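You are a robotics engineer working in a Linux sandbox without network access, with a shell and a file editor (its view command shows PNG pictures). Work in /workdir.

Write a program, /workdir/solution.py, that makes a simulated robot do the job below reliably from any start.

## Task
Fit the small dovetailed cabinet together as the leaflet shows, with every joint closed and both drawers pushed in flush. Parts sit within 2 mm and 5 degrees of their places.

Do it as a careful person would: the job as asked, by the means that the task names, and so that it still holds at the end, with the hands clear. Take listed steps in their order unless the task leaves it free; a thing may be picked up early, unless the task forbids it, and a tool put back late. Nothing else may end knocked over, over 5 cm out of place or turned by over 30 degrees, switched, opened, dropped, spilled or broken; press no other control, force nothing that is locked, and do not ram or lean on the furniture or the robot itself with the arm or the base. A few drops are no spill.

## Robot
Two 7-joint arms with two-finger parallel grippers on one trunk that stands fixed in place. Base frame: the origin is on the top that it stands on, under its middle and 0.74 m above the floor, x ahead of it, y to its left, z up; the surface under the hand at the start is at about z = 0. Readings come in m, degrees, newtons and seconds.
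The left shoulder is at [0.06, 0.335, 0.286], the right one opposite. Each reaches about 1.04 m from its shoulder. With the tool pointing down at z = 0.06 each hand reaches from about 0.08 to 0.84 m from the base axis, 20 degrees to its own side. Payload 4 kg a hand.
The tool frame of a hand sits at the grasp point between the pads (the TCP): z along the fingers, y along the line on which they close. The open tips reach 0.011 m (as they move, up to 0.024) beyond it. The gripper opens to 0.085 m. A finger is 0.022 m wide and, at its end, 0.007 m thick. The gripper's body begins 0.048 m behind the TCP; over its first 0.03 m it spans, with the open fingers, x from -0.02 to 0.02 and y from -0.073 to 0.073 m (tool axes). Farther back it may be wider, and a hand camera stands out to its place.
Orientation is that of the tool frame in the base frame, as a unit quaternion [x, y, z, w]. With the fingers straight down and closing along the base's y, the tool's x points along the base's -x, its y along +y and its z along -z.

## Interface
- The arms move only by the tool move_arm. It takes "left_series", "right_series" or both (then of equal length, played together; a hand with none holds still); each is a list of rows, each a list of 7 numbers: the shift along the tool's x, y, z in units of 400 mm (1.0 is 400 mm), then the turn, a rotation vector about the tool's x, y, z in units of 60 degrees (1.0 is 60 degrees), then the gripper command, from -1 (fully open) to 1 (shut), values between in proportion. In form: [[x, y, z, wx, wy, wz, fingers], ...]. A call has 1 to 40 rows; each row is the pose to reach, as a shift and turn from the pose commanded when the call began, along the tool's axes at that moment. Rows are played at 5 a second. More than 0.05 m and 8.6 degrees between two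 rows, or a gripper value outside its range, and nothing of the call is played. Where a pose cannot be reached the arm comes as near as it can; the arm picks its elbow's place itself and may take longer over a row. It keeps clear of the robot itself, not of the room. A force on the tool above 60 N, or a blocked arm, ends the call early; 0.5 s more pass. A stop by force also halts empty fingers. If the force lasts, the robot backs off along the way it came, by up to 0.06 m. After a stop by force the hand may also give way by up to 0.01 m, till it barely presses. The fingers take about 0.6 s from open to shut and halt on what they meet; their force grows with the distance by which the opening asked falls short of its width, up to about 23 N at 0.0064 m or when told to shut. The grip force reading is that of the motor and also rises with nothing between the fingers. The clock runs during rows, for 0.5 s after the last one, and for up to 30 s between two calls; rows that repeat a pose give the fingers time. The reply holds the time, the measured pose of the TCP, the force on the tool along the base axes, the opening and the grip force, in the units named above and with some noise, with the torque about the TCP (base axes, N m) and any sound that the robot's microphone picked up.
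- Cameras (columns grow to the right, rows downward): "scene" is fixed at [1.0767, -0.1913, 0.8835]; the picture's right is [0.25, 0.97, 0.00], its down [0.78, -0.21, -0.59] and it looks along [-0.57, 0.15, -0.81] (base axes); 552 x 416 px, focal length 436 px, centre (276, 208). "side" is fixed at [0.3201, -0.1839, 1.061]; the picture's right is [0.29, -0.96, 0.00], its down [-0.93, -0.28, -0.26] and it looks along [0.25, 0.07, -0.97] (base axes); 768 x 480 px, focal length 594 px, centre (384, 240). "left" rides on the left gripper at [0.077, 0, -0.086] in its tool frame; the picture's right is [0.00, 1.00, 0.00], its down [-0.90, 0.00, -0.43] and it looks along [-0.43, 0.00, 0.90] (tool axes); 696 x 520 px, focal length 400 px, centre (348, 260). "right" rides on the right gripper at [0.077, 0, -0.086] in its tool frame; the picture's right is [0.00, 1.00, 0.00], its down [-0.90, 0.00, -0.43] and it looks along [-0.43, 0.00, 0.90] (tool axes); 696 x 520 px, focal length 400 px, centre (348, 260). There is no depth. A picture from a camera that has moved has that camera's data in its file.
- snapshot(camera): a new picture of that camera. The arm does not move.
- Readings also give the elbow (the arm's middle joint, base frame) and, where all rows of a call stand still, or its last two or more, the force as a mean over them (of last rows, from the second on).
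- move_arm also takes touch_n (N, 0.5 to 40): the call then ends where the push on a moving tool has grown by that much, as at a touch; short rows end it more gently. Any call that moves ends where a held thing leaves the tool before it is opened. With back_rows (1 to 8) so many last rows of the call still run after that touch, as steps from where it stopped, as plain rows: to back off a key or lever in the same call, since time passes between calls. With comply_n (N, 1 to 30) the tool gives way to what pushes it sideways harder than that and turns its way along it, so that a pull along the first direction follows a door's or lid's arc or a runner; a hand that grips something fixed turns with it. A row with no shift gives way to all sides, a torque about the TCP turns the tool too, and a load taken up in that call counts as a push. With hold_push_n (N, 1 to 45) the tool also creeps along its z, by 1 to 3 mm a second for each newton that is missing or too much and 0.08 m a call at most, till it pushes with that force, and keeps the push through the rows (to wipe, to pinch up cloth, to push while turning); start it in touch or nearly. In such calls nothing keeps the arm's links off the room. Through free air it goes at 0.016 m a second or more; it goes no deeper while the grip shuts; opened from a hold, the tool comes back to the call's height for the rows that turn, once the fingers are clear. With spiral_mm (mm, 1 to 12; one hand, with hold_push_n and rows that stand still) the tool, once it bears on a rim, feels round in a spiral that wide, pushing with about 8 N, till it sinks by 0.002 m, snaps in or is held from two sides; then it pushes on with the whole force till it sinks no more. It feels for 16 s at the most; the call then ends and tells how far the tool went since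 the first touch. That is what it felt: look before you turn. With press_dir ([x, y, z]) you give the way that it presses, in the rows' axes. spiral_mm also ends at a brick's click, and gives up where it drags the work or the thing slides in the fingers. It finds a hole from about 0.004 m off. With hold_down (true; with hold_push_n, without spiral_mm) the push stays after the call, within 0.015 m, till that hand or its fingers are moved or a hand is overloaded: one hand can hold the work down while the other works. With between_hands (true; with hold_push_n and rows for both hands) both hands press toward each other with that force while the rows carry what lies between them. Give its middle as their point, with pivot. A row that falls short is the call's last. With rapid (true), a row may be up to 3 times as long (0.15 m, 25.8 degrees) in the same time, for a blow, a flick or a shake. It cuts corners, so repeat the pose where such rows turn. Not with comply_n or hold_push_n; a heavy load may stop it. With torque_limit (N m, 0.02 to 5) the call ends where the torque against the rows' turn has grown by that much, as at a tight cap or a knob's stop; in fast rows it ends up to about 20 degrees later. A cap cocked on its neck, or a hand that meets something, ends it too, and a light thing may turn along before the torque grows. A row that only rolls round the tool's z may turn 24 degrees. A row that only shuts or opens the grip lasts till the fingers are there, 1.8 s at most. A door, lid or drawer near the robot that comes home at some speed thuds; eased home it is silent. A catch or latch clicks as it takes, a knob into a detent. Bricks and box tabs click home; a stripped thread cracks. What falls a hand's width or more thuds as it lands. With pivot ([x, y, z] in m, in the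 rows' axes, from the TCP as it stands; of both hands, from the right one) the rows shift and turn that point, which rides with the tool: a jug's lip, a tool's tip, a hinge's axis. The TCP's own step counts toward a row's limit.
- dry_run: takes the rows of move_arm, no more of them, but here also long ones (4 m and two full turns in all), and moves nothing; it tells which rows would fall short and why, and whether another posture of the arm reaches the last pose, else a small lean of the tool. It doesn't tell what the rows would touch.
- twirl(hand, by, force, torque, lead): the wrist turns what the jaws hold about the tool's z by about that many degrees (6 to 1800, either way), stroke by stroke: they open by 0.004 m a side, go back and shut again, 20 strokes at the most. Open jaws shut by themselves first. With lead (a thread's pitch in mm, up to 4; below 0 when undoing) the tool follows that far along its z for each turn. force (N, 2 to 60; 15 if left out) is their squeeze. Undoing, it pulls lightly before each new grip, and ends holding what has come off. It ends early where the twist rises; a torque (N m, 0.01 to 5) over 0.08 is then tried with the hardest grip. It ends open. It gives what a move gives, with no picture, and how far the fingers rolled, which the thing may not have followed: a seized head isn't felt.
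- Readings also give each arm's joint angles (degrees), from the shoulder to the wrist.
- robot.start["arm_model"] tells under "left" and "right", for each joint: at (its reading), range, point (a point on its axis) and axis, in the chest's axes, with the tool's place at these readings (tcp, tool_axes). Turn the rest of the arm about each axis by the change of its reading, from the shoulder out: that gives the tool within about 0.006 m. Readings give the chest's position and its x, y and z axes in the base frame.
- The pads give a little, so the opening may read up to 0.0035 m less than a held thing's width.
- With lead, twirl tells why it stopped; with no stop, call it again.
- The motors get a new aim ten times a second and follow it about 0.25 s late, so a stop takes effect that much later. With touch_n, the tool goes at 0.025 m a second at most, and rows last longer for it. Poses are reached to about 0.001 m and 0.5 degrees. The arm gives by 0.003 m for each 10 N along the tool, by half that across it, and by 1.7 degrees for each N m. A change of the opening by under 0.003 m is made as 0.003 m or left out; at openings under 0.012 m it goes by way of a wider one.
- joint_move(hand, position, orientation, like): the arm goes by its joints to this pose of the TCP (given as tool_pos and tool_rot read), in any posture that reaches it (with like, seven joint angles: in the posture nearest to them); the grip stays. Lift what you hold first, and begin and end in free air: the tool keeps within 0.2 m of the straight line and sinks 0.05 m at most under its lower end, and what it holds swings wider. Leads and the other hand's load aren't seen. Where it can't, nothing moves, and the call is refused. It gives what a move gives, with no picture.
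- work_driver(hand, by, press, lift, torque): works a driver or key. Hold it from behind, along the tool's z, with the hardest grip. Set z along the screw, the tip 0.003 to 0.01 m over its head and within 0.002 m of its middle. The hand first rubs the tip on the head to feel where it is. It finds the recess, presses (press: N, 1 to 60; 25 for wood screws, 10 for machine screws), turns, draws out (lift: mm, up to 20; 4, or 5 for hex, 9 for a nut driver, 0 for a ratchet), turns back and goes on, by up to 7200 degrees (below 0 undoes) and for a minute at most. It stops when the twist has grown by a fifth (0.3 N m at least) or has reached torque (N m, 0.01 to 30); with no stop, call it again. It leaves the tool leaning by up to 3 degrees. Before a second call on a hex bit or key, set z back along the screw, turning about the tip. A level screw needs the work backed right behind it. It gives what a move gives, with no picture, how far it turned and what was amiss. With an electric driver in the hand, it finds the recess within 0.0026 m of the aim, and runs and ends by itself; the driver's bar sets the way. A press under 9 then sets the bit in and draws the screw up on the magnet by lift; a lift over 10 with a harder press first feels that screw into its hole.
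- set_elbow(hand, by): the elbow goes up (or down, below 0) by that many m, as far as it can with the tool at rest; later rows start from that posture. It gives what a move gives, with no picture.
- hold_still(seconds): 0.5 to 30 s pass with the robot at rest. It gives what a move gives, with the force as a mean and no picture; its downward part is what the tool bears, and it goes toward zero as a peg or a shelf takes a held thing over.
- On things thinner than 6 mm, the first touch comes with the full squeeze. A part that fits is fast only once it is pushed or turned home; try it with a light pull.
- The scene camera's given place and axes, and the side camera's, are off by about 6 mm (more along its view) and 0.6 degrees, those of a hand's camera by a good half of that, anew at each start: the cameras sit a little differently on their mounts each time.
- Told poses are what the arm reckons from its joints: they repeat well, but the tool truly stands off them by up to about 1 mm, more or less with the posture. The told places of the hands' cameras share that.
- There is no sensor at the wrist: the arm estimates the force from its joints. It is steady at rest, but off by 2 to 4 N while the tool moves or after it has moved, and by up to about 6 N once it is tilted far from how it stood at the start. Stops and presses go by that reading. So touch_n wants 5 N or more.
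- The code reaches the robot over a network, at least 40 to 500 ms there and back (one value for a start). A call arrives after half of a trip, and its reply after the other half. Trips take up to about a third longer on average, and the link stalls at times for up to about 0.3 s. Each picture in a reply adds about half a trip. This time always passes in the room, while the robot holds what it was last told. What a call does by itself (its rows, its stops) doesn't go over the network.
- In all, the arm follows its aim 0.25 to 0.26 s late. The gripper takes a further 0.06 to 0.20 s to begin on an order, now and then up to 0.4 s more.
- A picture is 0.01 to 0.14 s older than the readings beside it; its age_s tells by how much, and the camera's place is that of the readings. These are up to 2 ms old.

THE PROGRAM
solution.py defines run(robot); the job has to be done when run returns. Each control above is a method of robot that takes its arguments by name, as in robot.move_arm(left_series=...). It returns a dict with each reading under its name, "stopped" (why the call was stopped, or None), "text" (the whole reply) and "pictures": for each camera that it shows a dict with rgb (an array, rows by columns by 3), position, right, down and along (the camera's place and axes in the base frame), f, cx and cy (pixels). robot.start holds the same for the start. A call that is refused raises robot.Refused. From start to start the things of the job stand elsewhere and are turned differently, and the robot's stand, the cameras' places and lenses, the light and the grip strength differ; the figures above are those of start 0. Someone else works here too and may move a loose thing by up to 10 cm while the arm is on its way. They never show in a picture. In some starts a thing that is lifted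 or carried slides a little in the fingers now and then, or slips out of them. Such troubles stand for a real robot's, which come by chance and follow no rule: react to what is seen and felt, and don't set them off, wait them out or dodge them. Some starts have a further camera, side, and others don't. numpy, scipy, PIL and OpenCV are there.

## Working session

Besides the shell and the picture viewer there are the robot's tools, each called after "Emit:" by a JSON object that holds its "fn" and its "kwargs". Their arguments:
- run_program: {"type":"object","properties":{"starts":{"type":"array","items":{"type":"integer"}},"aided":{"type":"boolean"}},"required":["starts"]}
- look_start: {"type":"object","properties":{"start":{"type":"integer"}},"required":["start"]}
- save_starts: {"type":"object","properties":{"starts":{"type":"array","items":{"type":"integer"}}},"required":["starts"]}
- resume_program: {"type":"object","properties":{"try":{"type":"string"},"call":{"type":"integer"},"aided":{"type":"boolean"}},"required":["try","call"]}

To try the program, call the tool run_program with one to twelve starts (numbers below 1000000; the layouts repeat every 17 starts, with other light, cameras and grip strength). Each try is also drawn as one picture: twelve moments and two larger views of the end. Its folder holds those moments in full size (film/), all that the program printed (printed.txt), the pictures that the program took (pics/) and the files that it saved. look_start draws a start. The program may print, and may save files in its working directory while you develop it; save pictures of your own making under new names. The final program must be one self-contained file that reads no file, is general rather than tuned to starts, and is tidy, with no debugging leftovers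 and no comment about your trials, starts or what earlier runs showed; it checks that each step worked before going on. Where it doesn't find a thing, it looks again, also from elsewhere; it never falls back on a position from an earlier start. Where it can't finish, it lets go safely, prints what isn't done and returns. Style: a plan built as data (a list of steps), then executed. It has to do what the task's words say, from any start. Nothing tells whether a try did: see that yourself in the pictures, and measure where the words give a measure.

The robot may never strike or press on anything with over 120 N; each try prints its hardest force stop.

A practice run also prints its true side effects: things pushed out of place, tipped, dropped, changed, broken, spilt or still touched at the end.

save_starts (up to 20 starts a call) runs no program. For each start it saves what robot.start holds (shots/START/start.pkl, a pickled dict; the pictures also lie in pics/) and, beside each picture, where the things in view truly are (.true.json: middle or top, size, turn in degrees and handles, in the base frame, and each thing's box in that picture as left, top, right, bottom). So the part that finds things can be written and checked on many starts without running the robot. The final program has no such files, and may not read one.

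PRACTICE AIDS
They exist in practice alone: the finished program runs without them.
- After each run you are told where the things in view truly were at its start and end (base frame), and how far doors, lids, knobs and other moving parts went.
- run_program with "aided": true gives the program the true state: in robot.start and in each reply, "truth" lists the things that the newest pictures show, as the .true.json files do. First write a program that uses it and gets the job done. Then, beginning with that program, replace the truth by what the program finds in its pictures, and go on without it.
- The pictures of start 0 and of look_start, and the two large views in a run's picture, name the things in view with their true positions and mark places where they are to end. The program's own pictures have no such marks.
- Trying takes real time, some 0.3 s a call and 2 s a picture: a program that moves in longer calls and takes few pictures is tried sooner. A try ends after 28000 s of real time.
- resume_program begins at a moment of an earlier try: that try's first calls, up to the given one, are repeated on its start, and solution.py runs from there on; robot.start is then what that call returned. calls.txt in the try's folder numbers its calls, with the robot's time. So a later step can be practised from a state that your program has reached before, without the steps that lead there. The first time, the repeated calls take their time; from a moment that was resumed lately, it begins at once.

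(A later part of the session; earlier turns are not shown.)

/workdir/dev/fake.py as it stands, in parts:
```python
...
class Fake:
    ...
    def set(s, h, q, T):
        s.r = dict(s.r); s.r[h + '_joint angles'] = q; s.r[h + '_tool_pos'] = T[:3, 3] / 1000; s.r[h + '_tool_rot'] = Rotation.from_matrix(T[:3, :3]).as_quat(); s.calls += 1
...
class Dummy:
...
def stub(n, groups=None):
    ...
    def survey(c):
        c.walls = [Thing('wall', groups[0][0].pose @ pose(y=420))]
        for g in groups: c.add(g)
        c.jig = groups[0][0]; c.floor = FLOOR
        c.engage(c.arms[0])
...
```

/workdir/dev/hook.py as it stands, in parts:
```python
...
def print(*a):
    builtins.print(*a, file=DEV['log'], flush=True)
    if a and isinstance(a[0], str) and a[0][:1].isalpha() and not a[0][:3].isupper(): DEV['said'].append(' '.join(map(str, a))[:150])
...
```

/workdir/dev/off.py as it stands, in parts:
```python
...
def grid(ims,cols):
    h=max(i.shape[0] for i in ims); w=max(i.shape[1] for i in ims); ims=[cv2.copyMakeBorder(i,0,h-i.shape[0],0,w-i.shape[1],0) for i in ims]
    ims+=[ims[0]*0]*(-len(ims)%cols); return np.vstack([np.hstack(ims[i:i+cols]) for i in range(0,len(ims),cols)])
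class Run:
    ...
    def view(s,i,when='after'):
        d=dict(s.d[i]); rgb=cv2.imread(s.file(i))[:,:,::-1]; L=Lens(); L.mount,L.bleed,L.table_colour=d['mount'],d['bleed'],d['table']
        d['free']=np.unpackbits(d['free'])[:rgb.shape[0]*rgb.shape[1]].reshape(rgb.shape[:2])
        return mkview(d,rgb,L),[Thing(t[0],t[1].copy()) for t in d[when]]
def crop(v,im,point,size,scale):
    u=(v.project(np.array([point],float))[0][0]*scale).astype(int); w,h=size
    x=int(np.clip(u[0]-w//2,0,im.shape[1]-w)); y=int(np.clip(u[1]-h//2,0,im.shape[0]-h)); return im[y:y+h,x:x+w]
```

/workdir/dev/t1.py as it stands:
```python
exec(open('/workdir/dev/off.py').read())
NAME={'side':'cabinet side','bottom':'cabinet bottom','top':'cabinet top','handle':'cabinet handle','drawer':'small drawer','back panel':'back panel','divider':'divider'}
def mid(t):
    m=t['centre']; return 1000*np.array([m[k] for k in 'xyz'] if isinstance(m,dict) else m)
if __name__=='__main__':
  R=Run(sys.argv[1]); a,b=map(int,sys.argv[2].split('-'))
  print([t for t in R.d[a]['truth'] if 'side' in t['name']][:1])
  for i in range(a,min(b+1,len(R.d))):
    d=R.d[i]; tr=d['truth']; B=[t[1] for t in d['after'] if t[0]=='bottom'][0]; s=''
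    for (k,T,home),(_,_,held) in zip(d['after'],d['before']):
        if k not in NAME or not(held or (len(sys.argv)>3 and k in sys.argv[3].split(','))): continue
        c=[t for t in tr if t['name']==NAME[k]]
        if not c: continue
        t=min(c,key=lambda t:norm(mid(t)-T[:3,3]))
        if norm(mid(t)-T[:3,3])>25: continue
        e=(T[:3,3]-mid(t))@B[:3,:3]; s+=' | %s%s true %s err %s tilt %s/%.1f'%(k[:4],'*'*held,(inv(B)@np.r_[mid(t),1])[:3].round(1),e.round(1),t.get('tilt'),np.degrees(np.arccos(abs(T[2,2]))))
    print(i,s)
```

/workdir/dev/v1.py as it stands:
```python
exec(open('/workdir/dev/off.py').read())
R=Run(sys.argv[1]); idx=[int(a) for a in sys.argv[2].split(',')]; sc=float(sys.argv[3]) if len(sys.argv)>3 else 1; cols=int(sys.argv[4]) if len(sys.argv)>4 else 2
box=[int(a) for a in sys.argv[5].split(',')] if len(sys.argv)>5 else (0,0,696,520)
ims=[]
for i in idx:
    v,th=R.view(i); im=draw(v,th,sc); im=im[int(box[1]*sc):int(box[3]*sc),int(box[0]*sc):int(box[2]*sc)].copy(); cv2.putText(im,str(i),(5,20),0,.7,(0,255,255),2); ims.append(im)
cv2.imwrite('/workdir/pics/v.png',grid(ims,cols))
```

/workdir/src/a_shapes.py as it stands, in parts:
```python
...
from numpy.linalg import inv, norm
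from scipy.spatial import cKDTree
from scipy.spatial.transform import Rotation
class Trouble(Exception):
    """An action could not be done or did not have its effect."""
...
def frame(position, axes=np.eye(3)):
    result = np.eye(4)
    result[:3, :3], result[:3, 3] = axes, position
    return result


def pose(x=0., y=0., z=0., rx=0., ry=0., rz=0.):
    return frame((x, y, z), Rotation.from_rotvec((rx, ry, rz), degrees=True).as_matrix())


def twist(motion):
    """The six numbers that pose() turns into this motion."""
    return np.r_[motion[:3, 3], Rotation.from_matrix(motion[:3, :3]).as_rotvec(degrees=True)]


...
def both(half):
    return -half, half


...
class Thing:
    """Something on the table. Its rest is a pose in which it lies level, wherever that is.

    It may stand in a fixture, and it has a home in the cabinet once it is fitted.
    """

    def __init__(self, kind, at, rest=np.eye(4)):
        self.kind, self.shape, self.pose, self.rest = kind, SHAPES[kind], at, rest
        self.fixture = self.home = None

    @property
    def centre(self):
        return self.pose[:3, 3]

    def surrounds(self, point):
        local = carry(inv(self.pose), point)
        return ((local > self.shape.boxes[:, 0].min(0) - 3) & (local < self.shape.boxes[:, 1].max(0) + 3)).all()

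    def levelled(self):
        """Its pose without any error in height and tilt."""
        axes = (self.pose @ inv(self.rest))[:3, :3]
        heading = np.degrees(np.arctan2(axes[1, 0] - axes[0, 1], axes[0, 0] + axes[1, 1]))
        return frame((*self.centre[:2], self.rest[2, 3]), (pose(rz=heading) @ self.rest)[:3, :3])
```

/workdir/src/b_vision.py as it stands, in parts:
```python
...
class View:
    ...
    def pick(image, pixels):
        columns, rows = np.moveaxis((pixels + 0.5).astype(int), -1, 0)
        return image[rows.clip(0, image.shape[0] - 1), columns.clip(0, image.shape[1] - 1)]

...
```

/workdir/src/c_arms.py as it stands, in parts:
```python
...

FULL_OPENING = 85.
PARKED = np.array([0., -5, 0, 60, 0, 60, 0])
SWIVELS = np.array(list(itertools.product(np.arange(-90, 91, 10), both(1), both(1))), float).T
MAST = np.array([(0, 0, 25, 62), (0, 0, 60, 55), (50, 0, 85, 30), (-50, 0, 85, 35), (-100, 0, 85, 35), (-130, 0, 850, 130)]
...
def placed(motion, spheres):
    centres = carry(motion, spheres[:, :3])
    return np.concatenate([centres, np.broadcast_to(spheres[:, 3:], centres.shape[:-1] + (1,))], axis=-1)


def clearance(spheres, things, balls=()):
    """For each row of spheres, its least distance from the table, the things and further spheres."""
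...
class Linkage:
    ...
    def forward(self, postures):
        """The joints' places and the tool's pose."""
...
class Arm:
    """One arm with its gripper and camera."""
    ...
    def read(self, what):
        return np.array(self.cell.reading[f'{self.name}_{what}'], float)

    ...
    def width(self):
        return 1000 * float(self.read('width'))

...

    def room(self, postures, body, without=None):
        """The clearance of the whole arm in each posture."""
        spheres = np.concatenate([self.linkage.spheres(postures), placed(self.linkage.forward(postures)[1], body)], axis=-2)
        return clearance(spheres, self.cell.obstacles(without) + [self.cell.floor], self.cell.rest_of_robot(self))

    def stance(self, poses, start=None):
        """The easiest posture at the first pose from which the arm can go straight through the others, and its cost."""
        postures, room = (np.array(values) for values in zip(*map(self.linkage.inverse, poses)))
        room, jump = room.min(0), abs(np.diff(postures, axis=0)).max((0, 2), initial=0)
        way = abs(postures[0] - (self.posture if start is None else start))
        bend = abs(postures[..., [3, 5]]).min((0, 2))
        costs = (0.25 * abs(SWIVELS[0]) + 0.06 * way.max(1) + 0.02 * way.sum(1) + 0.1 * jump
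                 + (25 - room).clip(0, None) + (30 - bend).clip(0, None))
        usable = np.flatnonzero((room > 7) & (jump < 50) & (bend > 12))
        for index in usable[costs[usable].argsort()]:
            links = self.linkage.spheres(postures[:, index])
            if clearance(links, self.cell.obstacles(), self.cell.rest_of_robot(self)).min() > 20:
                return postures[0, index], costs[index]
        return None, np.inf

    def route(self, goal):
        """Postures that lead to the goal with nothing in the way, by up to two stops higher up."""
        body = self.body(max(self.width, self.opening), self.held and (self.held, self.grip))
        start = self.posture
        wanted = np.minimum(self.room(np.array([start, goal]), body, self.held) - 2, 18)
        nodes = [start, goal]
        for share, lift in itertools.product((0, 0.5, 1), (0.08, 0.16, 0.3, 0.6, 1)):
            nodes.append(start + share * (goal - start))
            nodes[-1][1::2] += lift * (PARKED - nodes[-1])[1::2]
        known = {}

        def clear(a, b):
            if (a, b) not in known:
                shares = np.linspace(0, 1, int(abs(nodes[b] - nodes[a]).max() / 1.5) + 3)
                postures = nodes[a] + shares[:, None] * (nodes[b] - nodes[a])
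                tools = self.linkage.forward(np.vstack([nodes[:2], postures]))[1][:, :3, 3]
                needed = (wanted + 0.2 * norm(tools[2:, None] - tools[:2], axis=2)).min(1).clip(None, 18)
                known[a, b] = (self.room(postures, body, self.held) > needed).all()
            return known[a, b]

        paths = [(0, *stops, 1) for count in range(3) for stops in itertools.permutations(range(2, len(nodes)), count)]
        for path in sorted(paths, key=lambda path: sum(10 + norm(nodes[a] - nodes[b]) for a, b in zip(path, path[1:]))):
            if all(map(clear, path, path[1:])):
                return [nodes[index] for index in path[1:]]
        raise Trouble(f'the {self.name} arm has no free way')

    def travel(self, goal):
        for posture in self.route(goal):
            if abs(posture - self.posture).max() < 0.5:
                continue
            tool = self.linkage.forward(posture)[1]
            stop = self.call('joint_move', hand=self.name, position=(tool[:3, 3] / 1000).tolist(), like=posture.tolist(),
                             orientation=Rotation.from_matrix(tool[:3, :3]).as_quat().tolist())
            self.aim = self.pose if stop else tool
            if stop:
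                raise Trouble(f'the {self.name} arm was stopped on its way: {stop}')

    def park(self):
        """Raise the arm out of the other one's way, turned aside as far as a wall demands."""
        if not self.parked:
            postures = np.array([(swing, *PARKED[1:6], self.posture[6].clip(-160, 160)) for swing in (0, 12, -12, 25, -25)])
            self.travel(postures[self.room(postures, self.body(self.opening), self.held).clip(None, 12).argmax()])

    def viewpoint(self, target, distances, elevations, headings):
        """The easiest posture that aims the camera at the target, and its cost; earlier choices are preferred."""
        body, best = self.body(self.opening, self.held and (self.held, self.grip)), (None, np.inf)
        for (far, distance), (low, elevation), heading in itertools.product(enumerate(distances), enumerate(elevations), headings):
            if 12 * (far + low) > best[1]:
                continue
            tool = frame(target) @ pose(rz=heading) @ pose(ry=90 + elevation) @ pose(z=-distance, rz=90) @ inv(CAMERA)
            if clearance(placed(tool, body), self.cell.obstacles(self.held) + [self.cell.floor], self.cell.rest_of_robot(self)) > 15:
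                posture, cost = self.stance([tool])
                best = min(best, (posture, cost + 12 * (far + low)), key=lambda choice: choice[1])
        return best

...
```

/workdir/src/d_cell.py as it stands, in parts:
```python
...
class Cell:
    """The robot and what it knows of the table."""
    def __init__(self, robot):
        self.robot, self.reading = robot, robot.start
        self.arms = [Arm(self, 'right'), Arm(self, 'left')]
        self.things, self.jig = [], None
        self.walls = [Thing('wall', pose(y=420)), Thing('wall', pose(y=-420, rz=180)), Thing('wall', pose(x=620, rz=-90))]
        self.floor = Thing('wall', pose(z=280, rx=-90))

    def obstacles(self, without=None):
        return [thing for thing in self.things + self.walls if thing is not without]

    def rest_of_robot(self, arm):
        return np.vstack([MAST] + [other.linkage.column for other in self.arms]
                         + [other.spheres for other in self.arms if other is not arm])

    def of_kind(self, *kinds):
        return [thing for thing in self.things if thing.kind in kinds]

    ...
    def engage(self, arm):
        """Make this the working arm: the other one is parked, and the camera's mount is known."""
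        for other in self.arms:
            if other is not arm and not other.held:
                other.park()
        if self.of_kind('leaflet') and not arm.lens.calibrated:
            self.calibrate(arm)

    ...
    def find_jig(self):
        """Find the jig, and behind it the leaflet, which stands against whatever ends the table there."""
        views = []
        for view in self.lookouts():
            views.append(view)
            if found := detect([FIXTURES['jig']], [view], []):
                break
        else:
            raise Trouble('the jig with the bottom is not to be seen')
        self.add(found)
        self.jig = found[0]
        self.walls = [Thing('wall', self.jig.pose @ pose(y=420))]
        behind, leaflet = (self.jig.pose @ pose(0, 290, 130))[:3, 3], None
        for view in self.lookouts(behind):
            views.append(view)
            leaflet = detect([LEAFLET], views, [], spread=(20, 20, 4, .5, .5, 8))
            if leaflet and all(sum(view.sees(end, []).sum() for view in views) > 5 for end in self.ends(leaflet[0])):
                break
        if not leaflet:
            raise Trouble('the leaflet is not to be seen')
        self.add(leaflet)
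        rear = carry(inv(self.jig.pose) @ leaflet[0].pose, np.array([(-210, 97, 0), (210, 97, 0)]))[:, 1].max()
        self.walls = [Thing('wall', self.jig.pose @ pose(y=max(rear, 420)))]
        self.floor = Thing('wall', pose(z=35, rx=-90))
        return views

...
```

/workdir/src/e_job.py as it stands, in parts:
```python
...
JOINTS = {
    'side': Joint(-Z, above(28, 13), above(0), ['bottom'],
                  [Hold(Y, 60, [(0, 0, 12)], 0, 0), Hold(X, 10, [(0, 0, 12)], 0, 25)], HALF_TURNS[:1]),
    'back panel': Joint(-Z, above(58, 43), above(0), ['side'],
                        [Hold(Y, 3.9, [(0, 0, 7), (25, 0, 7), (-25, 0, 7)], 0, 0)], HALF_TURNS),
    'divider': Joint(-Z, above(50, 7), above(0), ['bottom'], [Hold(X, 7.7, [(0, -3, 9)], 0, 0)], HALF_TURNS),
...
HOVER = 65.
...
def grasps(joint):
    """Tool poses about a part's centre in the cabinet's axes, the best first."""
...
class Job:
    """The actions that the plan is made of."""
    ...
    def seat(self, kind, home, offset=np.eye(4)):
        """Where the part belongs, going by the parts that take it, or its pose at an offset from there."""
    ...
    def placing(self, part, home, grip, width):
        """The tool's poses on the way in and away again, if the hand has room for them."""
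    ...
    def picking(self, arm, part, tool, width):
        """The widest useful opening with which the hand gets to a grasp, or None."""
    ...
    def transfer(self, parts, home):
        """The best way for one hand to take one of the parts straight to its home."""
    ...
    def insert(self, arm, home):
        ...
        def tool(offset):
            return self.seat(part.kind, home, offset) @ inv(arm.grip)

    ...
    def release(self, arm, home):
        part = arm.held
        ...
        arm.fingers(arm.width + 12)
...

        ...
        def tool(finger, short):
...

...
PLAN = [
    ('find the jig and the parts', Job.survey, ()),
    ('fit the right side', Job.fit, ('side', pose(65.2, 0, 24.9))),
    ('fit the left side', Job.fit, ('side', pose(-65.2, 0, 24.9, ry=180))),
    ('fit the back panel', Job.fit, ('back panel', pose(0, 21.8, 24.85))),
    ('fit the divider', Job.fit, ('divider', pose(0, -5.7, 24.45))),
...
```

```bash
cd /workdir; python3 - <<'E'
import re
p='src/c_arms.py'; s=open(p).read()
a=s.index('    def room(self, postures'); b=s.index('    def stance(')
s=s[:a]+'''    def room(self, postures, body):
        """For each posture the whole arm's clearance from known things, and its height over the unknown ones."""
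        spheres = np.concatenate([self.linkage.spheres(postures), placed(self.linkage.forward(postures)[1], body)], axis=-2)
        return np.c_[clearance(spheres, self.cell.obstacles(self.held), self.cell.rest_of_robot(self)),
                     (spheres[..., 2] - spheres[..., 3]).min(-1) - self.cell.floor]

'''+s[b:]
a=s.index('    def route(self'); b=s.index('    def travel(')
s=s[:a]+'''    def route(self, goal):
        """Postures that lead to the goal with nothing in the way, tried out on a map of postures higher up."""
        body, random = self.body(max(self.width, self.opening), self.load), np.random.default_rng(0)
        ends = np.array([self.posture, goal])
        wanted, places = self.room(ends, body) - 2, self.linkage.forward(ends)[1][:, :3, 3]
        nodes = list(ends)
        for scatter, share, lift in itertools.product((0, 6, 12, 20, 30), (0, 0.5, 1), (0.04, 0.1, 0.18, 0.3, 0.6, 1)):
            node = ends[0] + share * (ends[1] - ends[0]) + random.normal(0, scatter, 7)
            node[1::2] += lift * (PARKED - node)[1::2]
            nodes.append(node.clip(*(self.linkage.limits - both(5)).T))
        nodes = np.array(nodes)

        def free(postures):
            away = norm(self.linkage.forward(postures)[1][:, None, :3, 3] - places, axis=2)
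            return (self.room(postures, body) > (wanted + 0.2 * away[..., None]).min(1).clip(None, MARGIN)).all(1)

        @functools.cache
        def passable(a, b):
            postures = np.linspace(nodes[a], nodes[b], int(abs(nodes[b] - nodes[a]).max() / 1.5) + 3)
            tools = self.linkage.forward(postures)[1][:, :3, 3]
            return (norm(tools - np.linspace(tools[0], tools[-1], len(tools)), axis=1).max() < 180
                    and tools[:, 2].min() > tools[[0, -1], 2].min() - 40 and free(postures[::5]).all() and free(postures).all())

        nodes = np.vstack([ends, nodes[2:][free(nodes[2:])]])
        costs = 25 + norm(nodes[:, None] - nodes, axis=2)
        while (previous := dijkstra(costs, indices=1, return_predecessors=True)[1])[0] >= 0:
            path = [0]
            while path[-1] != 1:
                path.append(previous[path[-1]])
            if not (blocked := next((edge for edge in zip(path, path[1:]) if not passable(*sorted(edge))), None)):
                return nodes[path[1:]]
            costs[blocked] = costs[blocked[::-1]] = np.inf
        raise Trouble(f'the {self.name} arm has no free way')

'''+s[b:]
s=s.replace("self.room(postures, self.body(self.opening), self.held).clip(None, 12).argmax()","self.room(postures, self.body(self.opening, self.load))[:, 0].clip(None, 12).argmax()")
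s=s.replace("self.body(self.opening, self.held and (self.held, self.grip))","self.body(self.opening, self.load)")
s=s.replace("""            if clearance(placed(tool, body), self.cell.obstacles(self.held) + [self.cell.floor], self.cell.rest_of_robot(self)) > 15:
""","""            spheres = placed(tool, body)
            if (clearance(spheres, self.cell.obstacles(self.held), self.cell.rest_of_robot(self)) > MARGIN
                    and (spheres[:, 2] - spheres[:, 3]).min() > self.cell.floor + MARGIN):
""")
s=s.replace("""    @property
    def spheres(self):
        return np.vstack([self.linkage""","""    @property
    def load(self):
        return self.held and (self.held, self.grip)

    @property
    def spheres(self):
        return np.vstack([self.linkage""")
s=s.replace("FULL_OPENING = 85.\n","FULL_OPENING = 85.\nMARGIN = 18.\n")
open(p,'w').write(s)
p='src/a_shapes.py'; s=open(p).read()
s=s.replace("from scipy.spatial import cKDTree","from scipy.sparse.csgraph import dijkstra\nfrom scipy.spatial import cKDTree"); open(p,'w').write(s)
p='src/d_cell.py'; s=open(p).read()
s=s.replace("self.floor = Thing('wall', pose(z=280, rx=-90))","self.floor = 280.").replace("self.floor = Thing('wall', pose(z=35, rx=-90))","self.floor = 35."); open(p,'w').write(s)
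E
sed -i 's/c.floor = FLOOR/c.floor = 35./' dev/fake.py
cat > dev/f1.py <<'E'
exec(open('/workdir/dev/fake.py').read())
for n in map(int,sys.argv[1:]):
    robot=stub(n); Cell.measure=lambda *a,**k:0.9; Cell.calibrate=lambda c,arm:setattr(arm.lens,'calibrated',True); t0=time.time(); out=[]
    job=Job(robot); job.survey(); G=globals(); P=print; G['print']=lambda *a:None
    for name,action,args in PLAN[1:]:
        try:
            if action is Job.fit:
                kind,home=args; parts=[p for p in job.cell.of_kind(kind) if p.home is None]; t=job.transfer(parts,home)
                if not t:
                    out.append(kind[:4]+':NONE'); parts[0].pose=job.seat(kind,home,JOINTS[kind].entry[-1]); parts[0].home=home; parts[0].fixture=job.cell.jig; continue
                out.append('%s:%s%d'%(kind[:4],t.arm.name[0],t.cost)); robot.width[t.arm.name]=t.width
                job.cell.engage(t.arm); robot.width[t.arm.name]=0; f=t.arm.fingers
                t.arm.fingers=lambda o,f=f:(robot.width.__setitem__(t.arm.name,t.width*(o==0)),f(o)); job.pick(t); del t.arm.fingers; job.insert(t.arm,home); job.release(t.arm,home)
            else: action(job,*args)
        except Exception as e:
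            out.append('!!%s: %r'%(name,e)); break
    del G['print']; print(n,' '.join(out),robot.calls,'%.0fs'%(time.time()-t0),robot.notes,flush=True)
E
(python3 dev/f1.py 0 1 2 3 4 5 6 7 8 > /tmp/a.txt 2>&1 & python3 dev/f1.py 9 10 11 12 13 14 15 16 > /tmp/b.txt 2>&1; wait); cat /tmp/a.txt /tmp/b.txt | cut -c1-420
```

```text
0 side:r13 side:r18 back:r7 divi:r19 top:r47 hand:r20 draw:r38 draw:NONE 131 4s []
1 side:r30 side:r45 back:r28 divi:r19 top:r107 hand:r30 draw:r87 !!set the right drawer in: Trouble('the right arm has no free way') 108 11s []
2 side:r22 side:r21 back:r11 divi:r13 top:r29 hand:r19 draw:r53 !!set the right drawer in: Trouble('the right arm has no free way') 104 6s []
3 side:r26 side:r13 back:r11 divi:r13 top:NONE hand:r18 draw:r58 draw:r64 133 6s []
4 side:r20 side:r14 back:r12 divi:r14 top:r25 hand:r24 draw:r31 draw:r41 149 5s []
5 side:r27 side:r52 back:r15 divi:r17 top:r34 hand:r21 draw:r53 draw:NONE 132 6s []
6 side:r22 side:r20 back:r19 divi:r18 top:r17 hand:r17 draw:r36 draw:NONE 133 4s []
7 side:r19 side:r33 back:r21 divi:r32 top:r21 hand:r19 draw:r22 draw:r66 151 4s []
8 side:r16 side:r20 back:r8 divi:r18 top:NONE hand:r19 draw:r33 draw:r90 135 4s []
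9 side:r19 side:r20 back:r20 divi:r14 top:r37 hand:r16 draw:r41 draw:r46 150 5s []
10 side:r23 side:r20 back:r11 divi:r13 top:r80 hand:r40 draw:r50 !!set the right drawer in: Trouble('the right arm has no free way') 103 6s []
11 side:r21 side:r20 back:r19 divi:r15 top:r27 hand:r11 draw:r68 draw:NONE 132 3s []
12 side:r15 side:r20 back:r8 divi:r18 top:r9 hand:r4 draw:r68 draw:NONE 131 4s []
13 side:r19 side:r23 back:r21 divi:r21 top:r18 hand:l109 draw:l56 !!set the right drawer in: Trouble('the left arm has no free way') 104 7s []
14 side:r29 side:r20 back:r12 divi:r16 top:NONE hand:r32 draw:r49 !!set the right drawer in: Trouble('the right arm has no free way') 89 5s []
15 side:r30 side:r12 back:r12 divi:r16 top:r28 hand:r11 draw:r52 !!set the right drawer in: Trouble('the right arm has no free way') 103 5s []
16 side:r21 side:r20 back:r20 divi:r14 top:r27 hand:NONE draw:NONE draw:NONE 100 6s []
```

```bash
cd /workdir; cat > dev/f2.py <<'E'
exec(open('/workdir/dev/fake.py').read())
import collections
_route=Arm.route
def route(a,goal):
    try: return _route(a,goal)
    except Trouble:
        body=a.body(max(a.width,a.opening),a.load); e=np.array([a.posture,goal]); P('  ROUTE',a.name,e.round(),a.room(e,body).round().tolist(),a.linkage.forward(e)[1][:,:3,3].round().tolist())
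        for q in e:
            sp=placed(a.linkage.forward(q)[1],body); P('    ',[(t.kind,round(float(clearance(sp,[t])))) for t in a.cell.obstacles(a.held) if clearance(sp,[t])<clearance(sp,[])],'robot',clearance(sp,[],a.cell.rest_of_robot(a)).round(),'low',clearance(sp,[]).round())
        raise
Arm.route=route
_tr=Job.transfer
def transfer(s,parts,home):
    r=_tr(s,parts,home)
    if r: return r
    joint=JOINTS[parts[0].kind]
    for arm in s.cell.arms:
        c=collections.defaultdict(list)
        for grasp,part,twin in itertools.product(grasps(joint),parts,joint.twins):
            grip=inv(grasp.tool)@frame((0,0,0),home[:3,:3]); tool=part.pose@twin@inv(grip); lean=round(np.degrees(np.arccos(-tool[2,2])))
            st=''
            if not s.picking(arm,part,tool,grasp.width): st+='P'
            if arm.stance([tool@pose(z=-HOVER),tool,pose(z=HOVER)@tool])[0] is None: st+='s'
            way=s.placing(part,home,grip,grasp.width)
            if not way: st+='L'
            elif arm.stance(way)[0] is None: st+='t'
            c[st].append(round(twist(grasp.tool@pose(rx=180))[3]) if 0 else lean)
        P('  NONE',parts[0].kind,parts[0].centre.round(),arm.name,{k:sorted(set(v)) for k,v in c.items()})
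Job.transfer=transfer
exec(open('/workdir/dev/f1.py').read().split('\n',1)[1])
E
python3 dev/f2.py 0 1 2 3 5 6 8 11 12 14 2>&1 | cut -c1-330
```

```text
  NONE drawer [ 809. -163.   20.] right {'s': [0, 10, 20, 30, 40, 50, 60], 'PsL': [60], 'sL': [10], 'L': [20, 30, 40, 50, 60], 'PL': [60]}
  NONE drawer [ 809. -163.   20.] left {'st': [0, 10, 20, 30, 40, 50, 60], 'PsL': [50, 60], 'sL': [10, 20, 30, 40, 60]}
0 side:r13 side:r18 back:r7 divi:r19 top:r47 hand:r20 draw:r38 draw:NONE 131 6s []
  ROUTE right [[-137.  -31. -118.  129.  -56.   45.  107.]
 [ -90.  -26. -158.  136.  -33.   25.  142.]] [[36.0, 30.0], [7.0, -15.0]] [[392.0, -286.0, 106.0], [99.0, -62.0, 62.0]]
     [('leaflet', 36)] robot 65.0 low 65.0
     [('jig', 15)] robot 7.0 low 20.0
1 side:r30 side:r45 back:r28 divi:r19 top:r107 hand:r30 draw:r87 !!set the right drawer in: Trouble('the right arm has no free way') 108 11s []
  ROUTE right [[-15.  29.   0. 118. -35.  37. -63.]
 [ 77.  34. -18. 139.  77.  37.  13.]] [[41.0, 30.0], [4.0, -15.0]] [[452.0, -324.0, 99.0], [194.0, -62.0, 54.0]]
     [('leaflet', 41)] robot 65.0 low 65.0
     [('jig', 15), ('drawer', 4)] robot 16.0 low 20.0
2 side:r22 side:r21 back:r11 divi:r13 top:r29 hand:r19 draw:r53 !!set the right drawer in: Trouble('the right arm has no free way') 104 6s []
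  NONE top [  74. -190.    5.] right {'s': [0, 10], 'Ps': [0, 10, 20, 30, 40, 50, 60], 'PsL': [30, 40, 50, 60], 'Pst': [40, 50, 60]}
  NONE top [  74. -190.    5.] left {'st': [0, 10], 'Pst': [0, 10, 20, 30, 50, 60], 't': [0, 10], 'Pt': [20], 'PsL': [30, 40, 50, 60], 'Ps': [20, 30, 40, 50]}
3 side:r26 side:r13 back:r11 divi:r13 top:NONE hand:r18 draw:r58 draw:r64 133 18s []
  NONE drawer [ 166. -302.   19.] right {'st': [20, 30], 't': [40, 50, 60], 's': [0, 10], 'PL': [60], 'PsL': [10, 20, 30, 40, 50, 60], 'Ps': [0, 10]}
  NONE drawer [ 166. -302.   19.] left {'t': [20, 30], 'st': [10, 40, 50, 60], 'Pst': [0, 10], 'PsL': [10, 20, 30, 40, 50, 60]}
5 side:r27 side:r52 back:r15 divi:r17 top:r34 hand:r21 draw:r53 draw:NONE 132 10s []
  NONE drawer [  85. -183.   20.] right {'Ps': [30, 40], 's': [0, 10, 20], 'Pst': [50, 60], 'PsL': [30, 40, 50, 60], 'sL': [10, 20]}
  NONE drawer [  85. -183.   20.] left {'Pst': [10, 30, 40, 50], 'st': [0, 20], 't': [10], 'PsL': [20, 30, 40, 50, 60], 'sL': [10, 20], 'Ps': [60]}
6 side:r22 side:r20 back:r19 divi:r18 top:r17 hand:r17 draw:r36 draw:NONE 133 8s []
  NONE top [936. -66.   5.] right {'s': [0, 10], 'Ps': [20, 30, 40, 50, 60], 'Pst': [20, 30, 40, 50, 60], 'PsL': [30, 40, 50, 60]}
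  NONE top [936. -66.   5.] left {'st': [0, 10], 'Pst': [20, 30, 40, 50, 60], 'PsL': [30, 40, 50, 60], 'Ps': [30, 40, 50, 60]}
8 side:r16 side:r20 back:r8 divi:r18 top:NONE hand:r19 draw:r33 draw:r90 135 9s []
  NONE drawer [123.   9.  20.] right {'Ps': [20, 30, 40], 'P': [0, 10], 'Pst': [50, 60], 'PsL': [60], 'PL': [10, 20, 60], 'L': [20, 30, 40, 50, 60], 'sL': [60]}
  NONE drawer [123.   9.  20.] left {'Pst': [0, 10, 20, 30, 40, 50], 'PsL': [10, 20, 30, 40, 50, 60], 'Ps': [60]}
11 side:r21 side:r20 back:r19 divi:r15 top:r27 hand:r11 draw:r68 draw:NONE 132 6s []
  NONE drawer [ 826. -177.   19.] right {'s': [0, 10, 20, 30, 40, 50, 60], 'PsL': [60], 'sL': [10, 20], 'L': [30, 40, 50, 60], 'PL': [60]}
  NONE drawer [ 826. -177.   19.] left {'st': [0, 10, 20, 30, 40, 50, 60], 'PsL': [60], 'sL': [10, 20, 30, 40, 50, 60]}
12 side:r15 side:r20 back:r8 divi:r18 top:r9 hand:r4 draw:r68 draw:NONE 131 6s []
  NONE top [ 118. -128.    5.] right {'Ps': [0, 10, 20, 30], 'P': [10, 20, 30, 40, 50, 60], 'PL': [30, 40, 50, 60], 'PsL': [30, 40, 50, 60], 'Pst': [20, 30, 40, 50, 60], 's': [0, 10], 'Pt': [60]}
  NONE top [ 118. -128.    5.] left {'Pt': [0, 10, 50, 60], 'Pst': [0, 10, 20, 30, 40, 50, 60], 'PsL': [30, 40, 50, 60], 'Ps': [20, 30, 40, 50], 't': [0], 'st': [10], 'PL': [60]}
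  ROUTE right [[ 19.  27.  -0. 119.  -2.  45.  -8.]
 [ 62.  34. -37. 138.  70.  38.  20.]] [[42.0, 30.0], [15.0, -15.0]] [[354.0, -217.0, 99.0], [146.0, -62.0, 54.0]]
     [('leaflet', 42)] robot 65.0 low 65.0
     [('jig', 15)] robot 20.0 low 20.0
14 side:r29 side:r20 back:r12 divi:r16 top:NONE hand:r32 draw:r49 !!set the right drawer in: Trouble('the right arm has no free way') 89 16s []
```

```bash
cd /workdir; python3 - <<'E'
exec(open('/workdir/dev/off.py').read())
R=Run('012_start6'); print(open('/workdir/runs/012_start6/log.txt').read().split('===== fit the top')[1][:900])
E
python3 dev/t1.py 012_start2 23-28 divider; python3 dev/v1.py 012_start2 25,26,27,28 2 2 180,60,530,330
```

```text
  #106 r move_  [284.5  70.9 128.5] F [-1.1 -0.3 -0.9] w 85.3 t 199  
NOTCH 1
  #107 r joint  [346.3  19.1 118.9] q [61. 37. -2. 95. 21. 59. 35.] dq 1 w 85.3 t 205  
  #108 r joint  [328.4 -14.4  83.7] q [61. 41. -2. 98. 21. 59. 35.] dq 2 w 85.3 t 206  
  #109 r move_  [328.4 -14.3  83.8] F [-0.9  0.4 -0.1] w 85.3 t 208  
  #110 r look 29 [-0.   -0.21 -0.01]
     measure top [ 351.83  -79.25    4.85    0.03    0.22 -160.2 ] grade 0.84
NOTCH -1
  #111 r joint  [ 387.9 -133.4   81.8] q [ 15.  36.  -0. 109. -26.  49. -41.] dq 0 w 85.3 t 213  
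  #112 r move_  [ 387.9 -133.3   81.6] F [-2.2  0.7  1.1] w 85.3 t 214  
  #113 r look 30 [-0.1  -0.12  0.25]
     measure top [ 352.    -78.9     5.28   -0.13   -0.14 -159.88] grade 0.89
TRANSFER (17, 'right', 'top', array([352., -79.,   5.]), 'grip', array([  0.,   0.,  17.,   0., 180.,   0.]), 60, 80.0)
  #114 r move_  [ 387.9 -133.3   81.6] F [-2.
[{'name': 'cabinet side', 'centre': [0.294, 0.035, 0.039], 'size': [0.01, 0.06, 0.059], 'yaw': 90.0, 'tilt': 180, 'foot_top_z': [0.009, 0.069]}]
23  | divi true [-229.9  -78.5   15.2] err [-0.3  0.  -0.4] tilt 0/0.1
24  | divi true [-229.9  -78.5   15.2] err [-0.6 -0.2 -0.2] tilt 0/0.2
25  | divi* true [ 0.6 -5.5 73.8] err [-0.1 -0.5  0.6] tilt 0/0.7
26  | divi* true [ 0.3 -5.4 30.5] err [-0.3 -0.   0.7] tilt 0/0.3
27  | divi* true [-0.1 -5.4 24.4] err [-0.1 -1.   1.8] tilt 0/0.8
28  | divi true [-0.3 -5.6 24.8] err [ 0.3 -0.7 -0.4] tilt 0/0.2
```

View /workdir/pics/v.png

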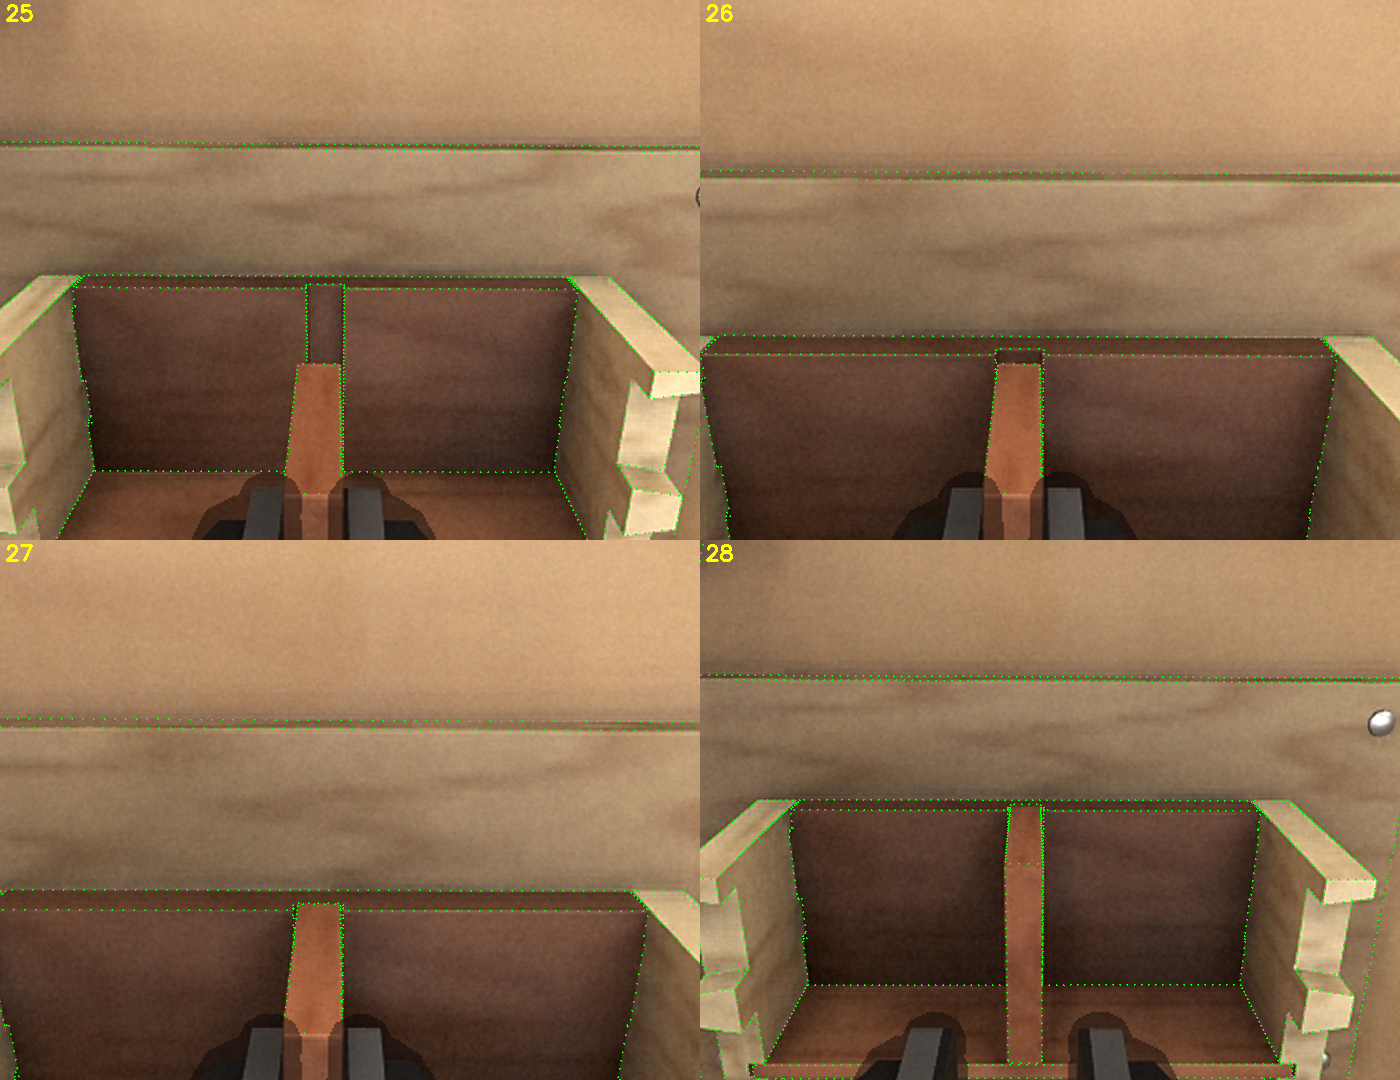

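```bash
cd /workdir; python3 - <<'E'
exec(open('/workdir/dev/off.py').read())
ims=[]
for r,i in (('012_start6',29),('012_start6',30),('012_start2',29)):
    v,th=Run(r).view(i); top=[t for t in th if t.kind=='top'][0]
    im=cv2.resize((v.rgb[:,:,::-1]*255).astype(np.uint8),None,fx=3,fy=3,interpolation=cv2.INTER_CUBIC)
    ims.append(crop(v,im,top.centre,(1000,330),3))
cv2.imwrite('/workdir/pics/v.png',grid(ims,1))
E
```

```text
(no output)
```

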